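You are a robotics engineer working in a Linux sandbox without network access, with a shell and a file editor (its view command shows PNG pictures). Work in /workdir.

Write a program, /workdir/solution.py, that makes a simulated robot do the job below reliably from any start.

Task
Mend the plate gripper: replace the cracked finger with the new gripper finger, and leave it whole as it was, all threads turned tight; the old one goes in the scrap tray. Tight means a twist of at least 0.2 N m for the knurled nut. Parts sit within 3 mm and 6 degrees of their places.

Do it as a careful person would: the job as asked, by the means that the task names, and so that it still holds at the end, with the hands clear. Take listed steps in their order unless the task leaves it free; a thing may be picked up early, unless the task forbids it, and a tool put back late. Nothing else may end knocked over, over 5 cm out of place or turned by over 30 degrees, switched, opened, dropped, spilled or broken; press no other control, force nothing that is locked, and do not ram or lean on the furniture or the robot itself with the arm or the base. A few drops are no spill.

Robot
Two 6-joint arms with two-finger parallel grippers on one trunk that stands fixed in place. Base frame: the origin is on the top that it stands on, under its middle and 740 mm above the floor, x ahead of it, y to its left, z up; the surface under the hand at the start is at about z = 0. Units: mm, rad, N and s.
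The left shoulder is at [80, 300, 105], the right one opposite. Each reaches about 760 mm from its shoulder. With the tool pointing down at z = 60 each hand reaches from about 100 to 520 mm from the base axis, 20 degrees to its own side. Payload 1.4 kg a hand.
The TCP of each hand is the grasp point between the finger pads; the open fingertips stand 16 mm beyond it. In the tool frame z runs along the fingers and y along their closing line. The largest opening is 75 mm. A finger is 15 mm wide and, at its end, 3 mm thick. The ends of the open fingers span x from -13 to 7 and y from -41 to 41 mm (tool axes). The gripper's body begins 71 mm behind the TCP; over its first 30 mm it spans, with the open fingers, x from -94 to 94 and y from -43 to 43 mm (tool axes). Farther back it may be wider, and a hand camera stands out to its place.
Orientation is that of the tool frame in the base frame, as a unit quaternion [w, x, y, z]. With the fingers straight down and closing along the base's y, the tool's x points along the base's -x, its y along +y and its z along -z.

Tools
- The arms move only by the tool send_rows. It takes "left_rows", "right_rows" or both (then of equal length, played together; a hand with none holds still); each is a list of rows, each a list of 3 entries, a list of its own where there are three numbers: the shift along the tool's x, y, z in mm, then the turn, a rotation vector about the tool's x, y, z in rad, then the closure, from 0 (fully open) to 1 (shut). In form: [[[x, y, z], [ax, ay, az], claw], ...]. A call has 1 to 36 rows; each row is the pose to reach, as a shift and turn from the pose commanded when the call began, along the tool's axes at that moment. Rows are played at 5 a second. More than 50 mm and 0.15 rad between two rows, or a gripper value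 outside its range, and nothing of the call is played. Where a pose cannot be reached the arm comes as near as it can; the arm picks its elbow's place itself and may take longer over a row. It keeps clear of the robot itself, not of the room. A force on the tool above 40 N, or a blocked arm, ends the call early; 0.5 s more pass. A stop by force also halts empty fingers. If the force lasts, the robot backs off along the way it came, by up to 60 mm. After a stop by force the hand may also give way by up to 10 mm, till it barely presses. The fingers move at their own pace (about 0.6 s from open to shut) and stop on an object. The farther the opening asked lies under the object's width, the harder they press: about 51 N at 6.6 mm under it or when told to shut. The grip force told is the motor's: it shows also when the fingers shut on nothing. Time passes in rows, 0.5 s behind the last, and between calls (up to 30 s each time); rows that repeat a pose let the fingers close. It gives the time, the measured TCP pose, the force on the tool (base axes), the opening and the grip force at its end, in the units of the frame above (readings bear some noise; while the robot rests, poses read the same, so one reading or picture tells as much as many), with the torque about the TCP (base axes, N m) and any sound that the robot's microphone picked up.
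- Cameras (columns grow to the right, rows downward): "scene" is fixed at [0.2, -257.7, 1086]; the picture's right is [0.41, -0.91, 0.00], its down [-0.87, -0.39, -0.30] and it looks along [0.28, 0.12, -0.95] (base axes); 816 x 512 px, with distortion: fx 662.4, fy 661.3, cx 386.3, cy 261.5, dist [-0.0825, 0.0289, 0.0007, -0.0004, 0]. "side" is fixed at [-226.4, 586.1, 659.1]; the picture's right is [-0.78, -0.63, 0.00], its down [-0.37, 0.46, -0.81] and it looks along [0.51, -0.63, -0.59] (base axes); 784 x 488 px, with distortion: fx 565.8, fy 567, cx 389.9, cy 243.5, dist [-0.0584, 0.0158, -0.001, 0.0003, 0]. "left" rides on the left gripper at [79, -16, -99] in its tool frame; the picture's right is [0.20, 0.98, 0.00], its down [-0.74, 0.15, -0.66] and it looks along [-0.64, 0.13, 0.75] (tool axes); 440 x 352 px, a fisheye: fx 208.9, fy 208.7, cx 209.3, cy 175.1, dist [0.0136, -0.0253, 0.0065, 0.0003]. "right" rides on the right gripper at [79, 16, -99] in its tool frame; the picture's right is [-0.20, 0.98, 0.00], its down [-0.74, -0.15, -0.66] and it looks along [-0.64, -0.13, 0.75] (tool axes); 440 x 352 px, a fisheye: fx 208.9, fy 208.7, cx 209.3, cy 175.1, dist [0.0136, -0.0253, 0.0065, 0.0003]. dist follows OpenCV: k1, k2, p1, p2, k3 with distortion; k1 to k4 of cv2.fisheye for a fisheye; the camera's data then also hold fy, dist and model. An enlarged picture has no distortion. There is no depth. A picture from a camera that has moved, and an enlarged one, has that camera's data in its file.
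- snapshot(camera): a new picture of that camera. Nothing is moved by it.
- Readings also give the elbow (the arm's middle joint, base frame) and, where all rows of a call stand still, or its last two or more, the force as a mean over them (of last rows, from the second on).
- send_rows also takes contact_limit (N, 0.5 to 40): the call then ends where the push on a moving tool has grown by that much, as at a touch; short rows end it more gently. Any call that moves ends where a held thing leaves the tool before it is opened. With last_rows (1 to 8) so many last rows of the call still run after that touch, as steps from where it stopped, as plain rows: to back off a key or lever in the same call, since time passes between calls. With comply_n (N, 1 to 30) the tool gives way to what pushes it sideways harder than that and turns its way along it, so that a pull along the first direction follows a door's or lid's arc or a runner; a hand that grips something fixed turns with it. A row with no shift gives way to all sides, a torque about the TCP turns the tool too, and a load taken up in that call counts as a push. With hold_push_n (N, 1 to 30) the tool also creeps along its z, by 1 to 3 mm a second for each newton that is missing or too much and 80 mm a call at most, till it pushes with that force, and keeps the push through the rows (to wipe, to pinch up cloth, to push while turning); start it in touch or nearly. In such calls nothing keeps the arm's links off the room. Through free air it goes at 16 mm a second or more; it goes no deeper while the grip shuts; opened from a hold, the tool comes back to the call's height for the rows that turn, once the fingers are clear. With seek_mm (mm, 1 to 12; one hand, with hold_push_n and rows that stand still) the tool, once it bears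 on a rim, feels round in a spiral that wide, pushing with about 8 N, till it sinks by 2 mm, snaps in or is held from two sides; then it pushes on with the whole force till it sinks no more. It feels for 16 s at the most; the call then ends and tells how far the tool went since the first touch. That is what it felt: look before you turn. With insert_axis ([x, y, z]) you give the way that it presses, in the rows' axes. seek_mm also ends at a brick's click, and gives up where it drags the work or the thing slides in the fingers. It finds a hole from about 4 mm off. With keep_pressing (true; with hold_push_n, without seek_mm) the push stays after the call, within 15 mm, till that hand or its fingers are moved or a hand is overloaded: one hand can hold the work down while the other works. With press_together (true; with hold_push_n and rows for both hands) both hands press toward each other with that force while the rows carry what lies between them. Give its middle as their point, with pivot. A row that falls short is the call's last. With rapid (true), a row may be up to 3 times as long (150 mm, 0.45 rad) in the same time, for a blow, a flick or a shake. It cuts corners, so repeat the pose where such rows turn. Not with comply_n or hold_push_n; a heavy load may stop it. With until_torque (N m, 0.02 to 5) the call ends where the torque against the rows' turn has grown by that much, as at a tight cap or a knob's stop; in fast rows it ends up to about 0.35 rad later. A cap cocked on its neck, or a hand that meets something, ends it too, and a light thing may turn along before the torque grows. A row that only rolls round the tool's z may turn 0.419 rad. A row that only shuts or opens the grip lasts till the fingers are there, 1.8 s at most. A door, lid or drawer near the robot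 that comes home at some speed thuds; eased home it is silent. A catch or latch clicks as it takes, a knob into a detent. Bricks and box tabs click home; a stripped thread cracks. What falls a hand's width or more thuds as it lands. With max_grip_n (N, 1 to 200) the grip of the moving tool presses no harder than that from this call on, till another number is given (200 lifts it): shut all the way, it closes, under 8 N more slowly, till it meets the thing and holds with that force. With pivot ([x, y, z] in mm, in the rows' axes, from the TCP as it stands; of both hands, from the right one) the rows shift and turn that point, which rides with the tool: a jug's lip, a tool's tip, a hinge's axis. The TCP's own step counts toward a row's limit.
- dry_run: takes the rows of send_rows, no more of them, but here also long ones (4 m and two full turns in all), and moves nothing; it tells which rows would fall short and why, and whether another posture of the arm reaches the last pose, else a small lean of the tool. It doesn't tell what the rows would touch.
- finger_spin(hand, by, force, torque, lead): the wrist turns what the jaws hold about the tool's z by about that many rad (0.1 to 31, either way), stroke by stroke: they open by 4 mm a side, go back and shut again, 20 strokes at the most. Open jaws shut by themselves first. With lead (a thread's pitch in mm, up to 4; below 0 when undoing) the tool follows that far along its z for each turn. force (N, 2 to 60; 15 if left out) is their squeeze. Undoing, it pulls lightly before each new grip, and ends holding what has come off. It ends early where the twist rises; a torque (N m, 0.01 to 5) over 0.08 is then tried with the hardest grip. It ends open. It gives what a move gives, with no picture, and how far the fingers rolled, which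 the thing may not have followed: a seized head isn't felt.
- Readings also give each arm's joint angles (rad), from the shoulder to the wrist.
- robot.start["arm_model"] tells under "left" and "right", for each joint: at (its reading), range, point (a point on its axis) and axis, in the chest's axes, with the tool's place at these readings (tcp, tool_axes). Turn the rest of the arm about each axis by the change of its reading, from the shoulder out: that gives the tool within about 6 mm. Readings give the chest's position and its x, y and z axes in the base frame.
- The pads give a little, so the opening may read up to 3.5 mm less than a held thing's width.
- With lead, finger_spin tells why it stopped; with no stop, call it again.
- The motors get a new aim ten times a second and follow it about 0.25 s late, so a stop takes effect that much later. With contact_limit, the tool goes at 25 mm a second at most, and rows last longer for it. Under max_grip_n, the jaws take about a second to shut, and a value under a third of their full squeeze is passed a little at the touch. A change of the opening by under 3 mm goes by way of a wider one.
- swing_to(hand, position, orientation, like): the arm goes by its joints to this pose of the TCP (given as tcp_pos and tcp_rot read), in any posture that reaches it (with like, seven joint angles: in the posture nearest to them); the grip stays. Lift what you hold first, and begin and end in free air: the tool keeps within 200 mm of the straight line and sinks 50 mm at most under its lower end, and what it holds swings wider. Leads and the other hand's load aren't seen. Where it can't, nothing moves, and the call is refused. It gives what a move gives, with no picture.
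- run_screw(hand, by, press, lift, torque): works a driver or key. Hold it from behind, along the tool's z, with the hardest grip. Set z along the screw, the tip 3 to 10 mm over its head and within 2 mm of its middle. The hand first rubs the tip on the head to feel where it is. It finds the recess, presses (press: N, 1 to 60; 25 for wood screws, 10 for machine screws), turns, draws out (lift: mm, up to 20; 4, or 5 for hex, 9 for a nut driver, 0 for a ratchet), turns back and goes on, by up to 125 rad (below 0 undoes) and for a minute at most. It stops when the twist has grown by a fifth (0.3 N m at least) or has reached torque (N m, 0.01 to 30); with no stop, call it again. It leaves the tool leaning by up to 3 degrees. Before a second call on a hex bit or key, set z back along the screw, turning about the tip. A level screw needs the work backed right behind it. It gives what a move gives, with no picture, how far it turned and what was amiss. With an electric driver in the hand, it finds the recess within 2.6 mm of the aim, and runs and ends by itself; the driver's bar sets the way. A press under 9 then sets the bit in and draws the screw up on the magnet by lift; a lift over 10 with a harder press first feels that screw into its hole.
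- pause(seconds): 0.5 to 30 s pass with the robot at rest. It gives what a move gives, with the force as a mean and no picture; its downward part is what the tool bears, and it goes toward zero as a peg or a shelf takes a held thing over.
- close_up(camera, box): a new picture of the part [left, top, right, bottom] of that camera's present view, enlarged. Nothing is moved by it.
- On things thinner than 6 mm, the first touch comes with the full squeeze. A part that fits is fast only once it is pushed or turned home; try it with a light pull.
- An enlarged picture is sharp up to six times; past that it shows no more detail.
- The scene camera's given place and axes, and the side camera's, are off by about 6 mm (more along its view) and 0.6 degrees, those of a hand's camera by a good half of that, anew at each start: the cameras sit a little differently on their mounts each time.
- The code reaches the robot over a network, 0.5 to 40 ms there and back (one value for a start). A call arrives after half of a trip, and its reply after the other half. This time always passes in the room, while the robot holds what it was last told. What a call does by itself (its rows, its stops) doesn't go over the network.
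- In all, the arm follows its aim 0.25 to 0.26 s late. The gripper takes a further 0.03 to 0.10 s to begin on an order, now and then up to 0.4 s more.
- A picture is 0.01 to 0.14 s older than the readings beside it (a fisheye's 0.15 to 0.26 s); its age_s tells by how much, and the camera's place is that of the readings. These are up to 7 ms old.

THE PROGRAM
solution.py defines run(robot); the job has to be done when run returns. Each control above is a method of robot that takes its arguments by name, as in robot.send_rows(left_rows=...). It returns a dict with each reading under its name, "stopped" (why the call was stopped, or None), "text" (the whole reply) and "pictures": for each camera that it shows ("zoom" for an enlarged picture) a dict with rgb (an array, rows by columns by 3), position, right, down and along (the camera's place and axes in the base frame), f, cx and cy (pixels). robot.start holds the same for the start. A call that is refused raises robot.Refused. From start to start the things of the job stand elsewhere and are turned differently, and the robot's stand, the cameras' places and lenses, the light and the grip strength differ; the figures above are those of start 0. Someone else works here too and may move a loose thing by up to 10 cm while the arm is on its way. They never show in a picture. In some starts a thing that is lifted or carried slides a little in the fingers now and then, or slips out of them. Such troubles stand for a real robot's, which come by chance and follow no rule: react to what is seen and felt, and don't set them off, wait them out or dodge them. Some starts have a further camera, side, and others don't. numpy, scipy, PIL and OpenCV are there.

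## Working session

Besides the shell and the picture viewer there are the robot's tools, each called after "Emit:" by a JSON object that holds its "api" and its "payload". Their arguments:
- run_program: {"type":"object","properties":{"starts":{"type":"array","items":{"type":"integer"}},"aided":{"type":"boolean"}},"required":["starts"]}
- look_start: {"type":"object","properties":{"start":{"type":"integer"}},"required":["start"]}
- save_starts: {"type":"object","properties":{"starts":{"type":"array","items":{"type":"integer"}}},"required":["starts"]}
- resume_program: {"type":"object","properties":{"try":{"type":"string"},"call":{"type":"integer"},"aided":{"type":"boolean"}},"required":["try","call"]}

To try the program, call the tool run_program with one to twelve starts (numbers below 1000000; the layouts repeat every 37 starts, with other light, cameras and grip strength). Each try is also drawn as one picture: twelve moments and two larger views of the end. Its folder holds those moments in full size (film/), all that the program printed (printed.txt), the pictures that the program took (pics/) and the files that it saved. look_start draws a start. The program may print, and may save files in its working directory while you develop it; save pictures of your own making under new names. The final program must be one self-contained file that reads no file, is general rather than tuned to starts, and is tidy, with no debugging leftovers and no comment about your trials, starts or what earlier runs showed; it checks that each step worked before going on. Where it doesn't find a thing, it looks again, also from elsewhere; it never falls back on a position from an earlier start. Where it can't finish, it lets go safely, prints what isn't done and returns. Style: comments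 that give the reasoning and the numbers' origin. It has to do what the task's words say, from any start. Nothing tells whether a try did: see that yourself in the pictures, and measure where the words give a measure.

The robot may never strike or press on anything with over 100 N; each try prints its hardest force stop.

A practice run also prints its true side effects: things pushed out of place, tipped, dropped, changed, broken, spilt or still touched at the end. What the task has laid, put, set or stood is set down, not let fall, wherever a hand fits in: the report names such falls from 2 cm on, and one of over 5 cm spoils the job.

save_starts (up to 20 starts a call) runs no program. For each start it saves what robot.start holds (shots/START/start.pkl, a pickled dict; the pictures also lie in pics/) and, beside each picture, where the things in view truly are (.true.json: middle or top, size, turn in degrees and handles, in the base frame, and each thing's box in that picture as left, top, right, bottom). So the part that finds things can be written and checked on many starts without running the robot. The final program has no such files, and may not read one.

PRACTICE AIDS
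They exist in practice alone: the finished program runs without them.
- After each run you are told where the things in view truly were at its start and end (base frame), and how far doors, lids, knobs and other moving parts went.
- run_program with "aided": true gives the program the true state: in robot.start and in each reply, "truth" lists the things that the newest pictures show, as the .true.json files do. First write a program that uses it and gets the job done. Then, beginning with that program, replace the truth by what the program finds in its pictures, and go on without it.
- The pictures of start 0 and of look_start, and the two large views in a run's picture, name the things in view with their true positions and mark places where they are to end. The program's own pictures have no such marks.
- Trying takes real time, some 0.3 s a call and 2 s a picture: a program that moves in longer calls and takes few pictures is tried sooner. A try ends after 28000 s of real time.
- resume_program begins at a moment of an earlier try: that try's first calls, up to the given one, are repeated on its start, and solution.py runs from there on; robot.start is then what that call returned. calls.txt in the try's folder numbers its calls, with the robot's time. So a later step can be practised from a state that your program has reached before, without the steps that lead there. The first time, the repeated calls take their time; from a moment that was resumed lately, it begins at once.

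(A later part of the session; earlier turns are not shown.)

Emit:
{"api": "run_program", "payload": {"starts": [1036,1037,1038,1039,1040,1041,1042,1044,1045,1046,1061,1067]}}

```text
start 1036: the program ran to its end; ended at 768 s after 440 calls; force stops 0; side effects: none; picture: runs/056_start1036/film.png
truly, at the start (base frame, mm): gripper finger middle [257.0, 58.0, 42.0], turned 90.0 degrees; finger clamp middle [307.0, 58.0, 52.0], turned -90.0 degrees; gripper finger middle [261.0, -190.0, 23.0], turned -122.0 degrees; finger clamp middle [307.0, -58.0, 52.0], turned -90.0 degrees; knurled nut middle [318.0, 58.0, 65.0], turned -90.0 degrees; knurled nut middle [318.0, -58.0, 65.0], turned -90.0 degrees; cracked finger middle [257.0, -58.0, 42.0], turned -90.0 degrees; scrap top [319.0, 237.0, 4.0], turned -120.0 degrees; scrap tray middle [319.0, 237.0, 15.0], turned -120.0 degrees; leaflet middle [559.0, -326.0, 133.0], turned -80.0 degrees; spares rest middle [262.0, -191.0, 9.0], turned -122.0 degrees
truly, at the end (base frame, mm): gripper finger middle [257.0, 58.0, 42.0], turned 90.0 degrees; finger clamp middle [307.0, 58.0, 52.0], turned -90.0 degrees; gripper finger middle [257.0, -57.0, 42.0], turned -90.0 degrees; finger clamp middle [307.0, -58.0, 52.0], turned -90.0 degrees; knurled nut middle [318.0, 58.0, 65.0], turned -111.0 degrees; knurled nut middle [318.0, -58.0, 65.0], turned -135.0 degrees; cracked finger middle [318.0, 234.0, 10.0], turned -119.0 degrees; scrap top [315.0, 230.0, 4.0], turned -120.0 degrees; scrap tray middle [315.0, 230.0, 15.0], turned -120.0 degrees; spares rest middle [262.0, -191.0, 9.0], turned -122.0 degrees
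The plate gripper is mended.

start 1037: the program ran to its end; ended at 726 s after 413 calls; force stops 0; side effects: none; picture: runs/056_start1037/film.png
truly, at the start (base frame, mm): gripper finger middle [257.0, 8.0, 42.0], turned 90.0 degrees; finger clamp middle [307.0, 8.0, 52.0], turned -90.0 degrees; gripper finger middle [302.0, -218.0, 23.0], turned -97.0 degrees; finger clamp middle [307.0, -108.0, 52.0], turned -90.0 degrees; knurled nut middle [318.0, 8.0, 65.0], turned -90.0 degrees; knurled nut middle [318.0, -108.0, 65.0], turned -90.0 degrees; cracked finger middle [257.0, -108.0, 42.0], turned -90.0 degrees; scrap top [211.0, 155.0, 4.0], turned -112.0 degrees; spares rest middle [304.0, -219.0, 9.0], turned -97.0 degrees; leaflet middle [600.0, -306.0, 133.0], turned -93.0 degrees; scrap tray middle [211.0, 155.0, 15.0], turned -112.0 degrees
truly, at the end (base frame, mm): gripper finger middle [257.0, 8.0, 42.0], turned 90.0 degrees; finger clamp middle [307.0, 8.0, 52.0], turned -90.0 degrees; gripper finger middle [256.0, -108.0, 42.0], turned -90.0 degrees; finger clamp middle [307.0, -108.0, 52.0], turned -90.0 degrees; knurled nut middle [318.0, 8.0, 65.0], turned -111.0 degrees; knurled nut middle [318.0, -108.0, 65.0], turned 64.0 degrees; cracked finger middle [207.0, 152.0, 10.0], turned 53.0 degrees; scrap top [207.0, 150.0, 4.0], turned -112.0 degrees; spares rest middle [304.0, -219.0, 9.0], turned -97.0 degrees; scrap tray middle [207.0, 150.0, 15.0], turned -112.0 degrees
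The plate gripper is mended.

start 1038: the program ran to its end; ended at 759 s after 436 calls; force stops 0; side effects: none; picture: runs/056_start1038/film.png
truly, at the start (base frame, mm): gripper finger middle [257.0, 108.0, 42.0], turned 90.0 degrees; finger clamp middle [307.0, 108.0, 52.0], turned -90.0 degrees; gripper finger middle [241.0, -104.0, 23.0], turned -102.0 degrees; finger clamp middle [307.0, -8.0, 52.0], turned -90.0 degrees; knurled nut middle [318.0, 108.0, 65.0], turned -90.0 degrees; knurled nut middle [318.0, -8.0, 65.0], turned -90.0 degrees; cracked finger middle [257.0, -8.0, 42.0], turned -90.0 degrees; scrap top [298.0, 275.0, 4.0], turned -107.0 degrees; scrap tray middle [298.0, 275.0, 15.0], turned -107.0 degrees; leaflet middle [595.0, -216.0, 133.0], turned -96.0 degrees; spares rest middle [242.0, -104.0, 9.0], turned -102.0 degrees
truly, at the end (base frame, mm): gripper finger middle [257.0, 108.0, 42.0], turned 90.0 degrees; finger clamp middle [307.0, 108.0, 52.0], turned -90.0 degrees; gripper finger middle [256.0, -9.0, 42.0], turned -89.0 degrees; finger clamp middle [307.0, -8.0, 52.0], turned -90.0 degrees; knurled nut middle [318.0, 108.0, 65.0], turned -111.0 degrees; knurled nut middle [318.0, -8.0, 65.0], turned -128.0 degrees; cracked finger middle [292.0, 273.0, 10.0], turned -107.0 degrees; scrap top [295.0, 268.0, 4.0], turned -107.0 degrees; scrap tray middle [295.0, 268.0, 15.0], turned -107.0 degrees; spares rest middle [242.0, -104.0, 9.0], turned -102.0 degrees
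The plate gripper is mended.

start 1039: the program ran to its end; ended at 877 s after 562 calls; force stops 0; side effects: none; picture: runs/056_start1039/film.png
truly, at the start (base frame, mm): gripper finger middle [379.0, 34.0, 42.0], turned -135.0 degrees; finger clamp middle [343.0, 70.0, 52.0], turned 45.0 degrees; gripper finger middle [576.0, 91.0, 23.0], turned 43.0 degrees; finger clamp middle [425.0, 152.0, 52.0], turned 45.0 degrees; knurled nut middle [335.0, 78.0, 65.0], turned 45.0 degrees; knurled nut middle [417.0, 160.0, 65.0], turned 45.0 degrees; cracked finger middle [461.0, 116.0, 42.0], turned 45.0 degrees; scrap top [218.0, 27.0, 4.0], turned 62.0 degrees; leaflet middle [453.0, 511.0, 133.0], turned 32.0 degrees; spares rest middle [575.0, 92.0, 9.0], turned 43.0 degrees; scrap tray middle [218.0, 27.0, 15.0], turned 62.0 degrees
truly, at the end (base frame, mm): gripper finger middle [379.0, 34.0, 42.0], turned -135.0 degrees; finger clamp middle [343.0, 70.0, 52.0], turned 45.0 degrees; gripper finger middle [461.0, 117.0, 42.0], turned 45.0 degrees; finger clamp middle [425.0, 152.0, 52.0], turned 45.0 degrees; knurled nut middle [335.0, 78.0, 65.0], turned 24.0 degrees; knurled nut middle [417.0, 160.0, 65.0], turned 118.0 degrees; cracked finger middle [213.0, 26.0, 10.0], turned 62.0 degrees; scrap top [214.0, 20.0, 4.0], turned 62.0 degrees; leaflet middle [453.0, 511.0, 133.0], turned 32.0 degrees; scrap tray middle [214.0, 20.0, 15.0], turned 62.0 degrees; spares rest middle [575.0, 92.0, 9.0], turned 43.0 degrees
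The plate gripper is mended.

start 1040: the program ran to its end; ended at 755 s after 465 calls; force stops 0; side effects: none; picture: runs/056_start1040/film.png
truly, at the start (base frame, mm): gripper finger middle [257.0, 8.0, 42.0], turned 90.0 degrees; finger clamp middle [307.0, 8.0, 52.0], turned -90.0 degrees; gripper finger middle [196.0, -202.0, 23.0], turned -117.0 degrees; finger clamp middle [307.0, -108.0, 52.0], turned -90.0 degrees; knurled nut middle [318.0, 8.0, 65.0], turned -90.0 degrees; knurled nut middle [318.0, -108.0, 65.0], turned -90.0 degrees; cracked finger middle [257.0, -108.0, 42.0], turned -90.0 degrees; scrap top [217.0, 131.0, 4.0], turned -81.0 degrees; leaflet middle [555.0, -344.0, 133.0], turned -78.0 degrees; spares rest middle [197.0, -203.0, 9.0], turned -117.0 degrees; scrap tray middle [217.0, 131.0, 15.0], turned -81.0 degrees
truly, at the end (base frame, mm): gripper finger middle [257.0, 8.0, 42.0], turned 90.0 degrees; finger clamp middle [307.0, 8.0, 52.0], turned -90.0 degrees; gripper finger middle [256.0, -108.0, 42.0], turned -90.0 degrees; finger clamp middle [307.0, -108.0, 52.0], turned -90.0 degrees; knurled nut middle [318.0, 8.0, 65.0], turned -111.0 degrees; knurled nut middle [318.0, -108.0, 65.0], turned 76.0 degrees; cracked finger middle [215.0, 123.0, 10.0], turned -82.0 degrees; scrap top [218.0, 124.0, 4.0], turned -81.0 degrees; spares rest middle [197.0, -203.0, 9.0], turned -117.0 degrees; scrap tray middle [218.0, 124.0, 15.0], turned -81.0 degrees
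The plate gripper is mended.

start 1041: the program ran to its end; ended at 767 s after 445 calls; force stops 0; side effects: none; picture: runs/056_start1041/film.png
truly, at the start (base frame, mm): gripper finger middle [257.0, 58.0, 42.0], turned 90.0 degrees; finger clamp middle [307.0, 58.0, 52.0], turned -90.0 degrees; gripper finger middle [299.0, -172.0, 23.0], turned -117.0 degrees; finger clamp middle [307.0, -58.0, 52.0], turned -90.0 degrees; knurled nut middle [318.0, 58.0, 65.0], turned -90.0 degrees; knurled nut middle [318.0, -58.0, 65.0], turned -90.0 degrees; cracked finger middle [257.0, -58.0, 42.0], turned -90.0 degrees; scrap top [395.0, 192.0, 4.0], turned -81.0 degrees; scrap tray middle [395.0, 192.0, 15.0], turned -81.0 degrees; spares rest middle [301.0, -173.0, 9.0], turned -117.0 degrees; leaflet middle [610.0, -230.0, 133.0], turned -84.0 degrees
truly, at the end (base frame, mm): gripper finger middle [257.0, 58.0, 42.0], turned 90.0 degrees; finger clamp middle [307.0, 58.0, 52.0], turned -90.0 degrees; gripper finger middle [256.0, -59.0, 42.0], turned -89.0 degrees; finger clamp middle [307.0, -58.0, 52.0], turned -91.0 degrees; knurled nut middle [318.0, 58.0, 65.0], turned -111.0 degrees; knurled nut middle [318.0, -58.0, 65.0], turned -135.0 degrees; cracked finger middle [394.0, 187.0, 10.0], turned -81.0 degrees; scrap top [395.0, 184.0, 4.0], turned -81.0 degrees; spares rest middle [301.0, -173.0, 9.0], turned -117.0 degrees
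The plate gripper is mended.

start 1042: the program ran to its end; ended at 748 s after 449 calls; force stops 0; side effects: none; picture: runs/056_start1042/film.png
truly, at the start (base frame, mm): gripper finger middle [257.0, 8.0, 42.0], turned 90.0 degrees; finger clamp middle [307.0, 8.0, 52.0], turned -90.0 degrees; gripper finger middle [388.0, -216.0, 23.0], turned -97.0 degrees; finger clamp middle [307.0, -108.0, 52.0], turned -90.0 degrees; knurled nut middle [318.0, 8.0, 65.0], turned -90.0 degrees; knurled nut middle [318.0, -108.0, 65.0], turned -90.0 degrees; cracked finger middle [257.0, -108.0, 42.0], turned -90.0 degrees; scrap top [305.0, 167.0, 4.0], turned -107.0 degrees; spares rest middle [390.0, -216.0, 9.0], turned -97.0 degrees; scrap tray middle [305.0, 167.0, 15.0], turned -107.0 degrees; leaflet middle [600.0, -250.0, 133.0], turned -85.0 degrees
truly, at the end (base frame, mm): gripper finger middle [257.0, 8.0, 42.0], turned 90.0 degrees; finger clamp middle [307.0, 8.0, 52.0], turned -90.0 degrees; gripper finger middle [256.0, -108.0, 42.0], turned -90.0 degrees; finger clamp middle [307.0, -108.0, 52.0], turned -88.0 degrees; knurled nut middle [318.0, 8.0, 65.0], turned -111.0 degrees; knurled nut middle [318.0, -108.0, 65.0], turned 72.0 degrees; cracked finger middle [305.0, 170.0, 10.0], turned -108.0 degrees; scrap top [308.0, 174.0, 4.0], turned -107.0 degrees; spares rest middle [390.0, -216.0, 9.0], turned -97.0 degrees; scrap tray middle [308.0, 174.0, 15.0], turned -107.0 degrees
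The plate gripper is mended.

start 1044: the program ran to its end; ended at 754 s after 430 calls; force stops 0; side effects: none; picture: runs/056_start1044/film.png
truly, at the start (base frame, mm): gripper finger middle [257.0, 8.0, 42.0], turned 90.0 degrees; finger clamp middle [307.0, 8.0, 52.0], turned -90.0 degrees; gripper finger middle [296.0, -204.0, 23.0], turned -103.0 degrees; finger clamp middle [307.0, -108.0, 52.0], turned -90.0 degrees; knurled nut middle [318.0, 8.0, 65.0], turned -90.0 degrees; knurled nut middle [318.0, -108.0, 65.0], turned -90.0 degrees; cracked finger middle [257.0, -108.0, 42.0], turned -90.0 degrees; scrap top [282.0, 146.0, 4.0], turned -96.0 degrees; leaflet middle [562.0, -344.0, 133.0], turned -98.0 degrees; spares rest middle [297.0, -204.0, 9.0], turned -103.0 degrees; scrap tray middle [282.0, 146.0, 15.0], turned -96.0 degrees
truly, at the end (base frame, mm): gripper finger middle [257.0, 8.0, 42.0], turned 90.0 degrees; finger clamp middle [307.0, 8.0, 52.0], turned -90.0 degrees; gripper finger middle [257.0, -108.0, 42.0], turned -90.0 degrees; finger clamp middle [307.0, -108.0, 52.0], turned -90.0 degrees; knurled nut middle [318.0, 8.0, 65.0], turned -111.0 degrees; knurled nut middle [318.0, -108.0, 65.0], turned 74.0 degrees; cracked finger middle [276.0, 145.0, 10.0], turned -97.0 degrees; scrap top [281.0, 138.0, 4.0], turned -96.0 degrees; spares rest middle [297.0, -204.0, 9.0], turned -103.0 degrees; scrap tray middle [281.0, 138.0, 15.0], turned -96.0 degrees
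The plate gripper is mended.

start 1045: the program ran to its end; ended at 941 s after 553 calls; force stops 0; side effects: none; picture: runs/056_start1045/film.png
truly, at the start (base frame, mm): gripper finger middle [257.0, 8.0, 42.0], turned 90.0 degrees; finger clamp middle [307.0, 8.0, 52.0], turned -90.0 degrees; gripper finger middle [192.0, -204.0, 23.0], turned -110.0 degrees; finger clamp middle [307.0, -108.0, 52.0], turned -90.0 degrees; knurled nut middle [318.0, 8.0, 65.0], turned -90.0 degrees; knurled nut middle [318.0, -108.0, 65.0], turned -90.0 degrees; cracked finger middle [257.0, -108.0, 42.0], turned -90.0 degrees; scrap top [237.0, 150.0, 4.0], turned -83.0 degrees; leaflet middle [575.0, -224.0, 133.0], turned -95.0 degrees; scrap tray middle [237.0, 150.0, 15.0], turned -83.0 degrees; spares rest middle [194.0, -205.0, 9.0], turned -110.0 degrees
truly, at the end (base frame, mm): gripper finger middle [257.0, 8.0, 42.0], turned 90.0 degrees; finger clamp middle [307.0, 8.0, 52.0], turned -90.0 degrees; gripper finger middle [256.0, -108.0, 42.0], turned -90.0 degrees; finger clamp middle [307.0, -108.0, 52.0], turned -93.0 degrees; knurled nut middle [318.0, 8.0, 65.0], turned -111.0 degrees; knurled nut middle [318.0, -108.0, 65.0], turned -124.0 degrees; cracked finger middle [230.0, 153.0, 15.0], turned -173.0 degrees; scrap top [236.0, 156.0, 4.0], turned -83.0 degrees; spares rest middle [194.0, -205.0, 9.0], turned -110.0 degrees; scrap tray middle [236.0, 156.0, 15.0], turned -83.0 degrees
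The plate gripper is mended.

start 1046: the program ran to its end; ended at 728 s after 440 calls; force stops 0; side effects: none; picture: runs/056_start1046/film.png
truly, at the start (base frame, mm): gripper finger middle [257.0, 8.0, 42.0], turned 90.0 degrees; finger clamp middle [307.0, 8.0, 52.0], turned -90.0 degrees; gripper finger middle [221.0, -217.0, 23.0], turned -68.0 degrees; finger clamp middle [307.0, -108.0, 52.0], turned -90.0 degrees; knurled nut middle [318.0, 8.0, 65.0], turned -90.0 degrees; knurled nut middle [318.0, -108.0, 65.0], turned -90.0 degrees; cracked finger middle [257.0, -108.0, 42.0], turned -90.0 degrees; scrap top [272.0, 186.0, 4.0], turned -73.0 degrees; spares rest middle [222.0, -216.0, 9.0], turned -68.0 degrees; scrap tray middle [272.0, 186.0, 15.0], turned -73.0 degrees; leaflet middle [511.0, -404.0, 133.0], turned -79.0 degrees
truly, at the end (base frame, mm): gripper finger middle [257.0, 8.0, 42.0], turned 90.0 degrees; finger clamp middle [307.0, 8.0, 52.0], turned -90.0 degrees; gripper finger middle [256.0, -108.0, 42.0], turned -90.0 degrees; finger clamp middle [307.0, -108.0, 52.0], turned -88.0 degrees; knurled nut middle [318.0, 8.0, 65.0], turned -111.0 degrees; knurled nut middle [318.0, -108.0, 65.0], turned 68.0 degrees; cracked finger middle [265.0, 184.0, 10.0], turned -73.0 degrees; scrap top [274.0, 178.0, 4.0], turned -73.0 degrees; spares rest middle [222.0, -216.0, 9.0], turned -68.0 degrees; scrap tray middle [274.0, 178.0, 15.0], turned -73.0 degrees; leaflet middle [511.0, -404.0, 133.0], turned -79.0 degrees
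The plate gripper is mended.

start 1061: the program ran to its end; ended at 808 s after 503 calls; force stops 0; side effects: none; picture: runs/056_start1061/film.png
truly, at the start (base frame, mm): gripper finger middle [257.0, 8.0, 42.0], turned 90.0 degrees; finger clamp middle [307.0, 8.0, 52.0], turned -90.0 degrees; gripper finger middle [253.0, -221.0, 23.0], turned -118.0 degrees; finger clamp middle [307.0, -108.0, 52.0], turned -90.0 degrees; knurled nut middle [318.0, 8.0, 65.0], turned -90.0 degrees; knurled nut middle [318.0, -108.0, 65.0], turned -90.0 degrees; cracked finger middle [257.0, -108.0, 42.0], turned -90.0 degrees; scrap top [205.0, 109.0, 4.0], turned -89.0 degrees; leaflet middle [576.0, -373.0, 133.0], turned -103.0 degrees; spares rest middle [255.0, -222.0, 9.0], turned -118.0 degrees; scrap tray middle [205.0, 109.0, 15.0], turned -89.0 degrees
truly, at the end (base frame, mm): gripper finger middle [257.0, 8.0, 42.0], turned 90.0 degrees; finger clamp middle [307.0, 8.0, 52.0], turned -90.0 degrees; gripper finger middle [256.0, -108.0, 42.0], turned -90.0 degrees; finger clamp middle [307.0, -108.0, 52.0], turned -90.0 degrees; knurled nut middle [318.0, 8.0, 65.0], turned -111.0 degrees; knurled nut middle [318.0, -108.0, 65.0], turned 96.0 degrees; cracked finger middle [203.0, 106.0, 10.0], turned -89.0 degrees; scrap top [206.0, 102.0, 4.0], turned -89.0 degrees; spares rest middle [253.0, -219.0, 9.0], turned -118.0 degrees; scrap tray middle [206.0, 102.0, 15.0], turned -89.0 degrees
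The plate gripper is mended.

start 1067: the program ran to its end; ended at 803 s after 472 calls; force stops 0; side effects: none; picture: runs/056_start1067/film.png
truly, at the start (base frame, mm): gripper finger middle [257.0, 108.0, 42.0], turned 90.0 degrees; finger clamp middle [307.0, 108.0, 52.0], turned -90.0 degrees; gripper finger middle [235.0, -153.0, 23.0], turned -57.0 degrees; finger clamp middle [307.0, -8.0, 52.0], turned -90.0 degrees; knurled nut middle [318.0, 108.0, 65.0], turned -90.0 degrees; knurled nut middle [318.0, -8.0, 65.0], turned -90.0 degrees; cracked finger middle [257.0, -8.0, 42.0], turned -90.0 degrees; scrap top [302.0, 242.0, 4.0], turned -52.0 degrees; scrap tray middle [302.0, 242.0, 15.0], turned -52.0 degrees; leaflet middle [582.0, -287.0, 133.0], turned -86.0 degrees; spares rest middle [236.0, -152.0, 9.0], turned -57.0 degrees
truly, at the end (base frame, mm): gripper finger middle [257.0, 108.0, 42.0], turned 90.0 degrees; finger clamp middle [307.0, 108.0, 52.0], turned -90.0 degrees; gripper finger middle [256.0, -9.0, 42.0], turned -89.0 degrees; finger clamp middle [307.0, -8.0, 52.0], turned -91.0 degrees; knurled nut middle [318.0, 108.0, 65.0], turned -111.0 degrees; knurled nut middle [318.0, -8.0, 65.0], turned -147.0 degrees; cracked finger middle [303.0, 241.0, 10.0], turned -53.0 degrees; scrap top [306.0, 240.0, 4.0], turned -55.0 degrees; scrap tray middle [306.0, 240.0, 15.0], turned -55.0 degrees; spares rest middle [236.0, -152.0, 9.0], turned -57.0 degrees
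The plate gripper is mended.
```

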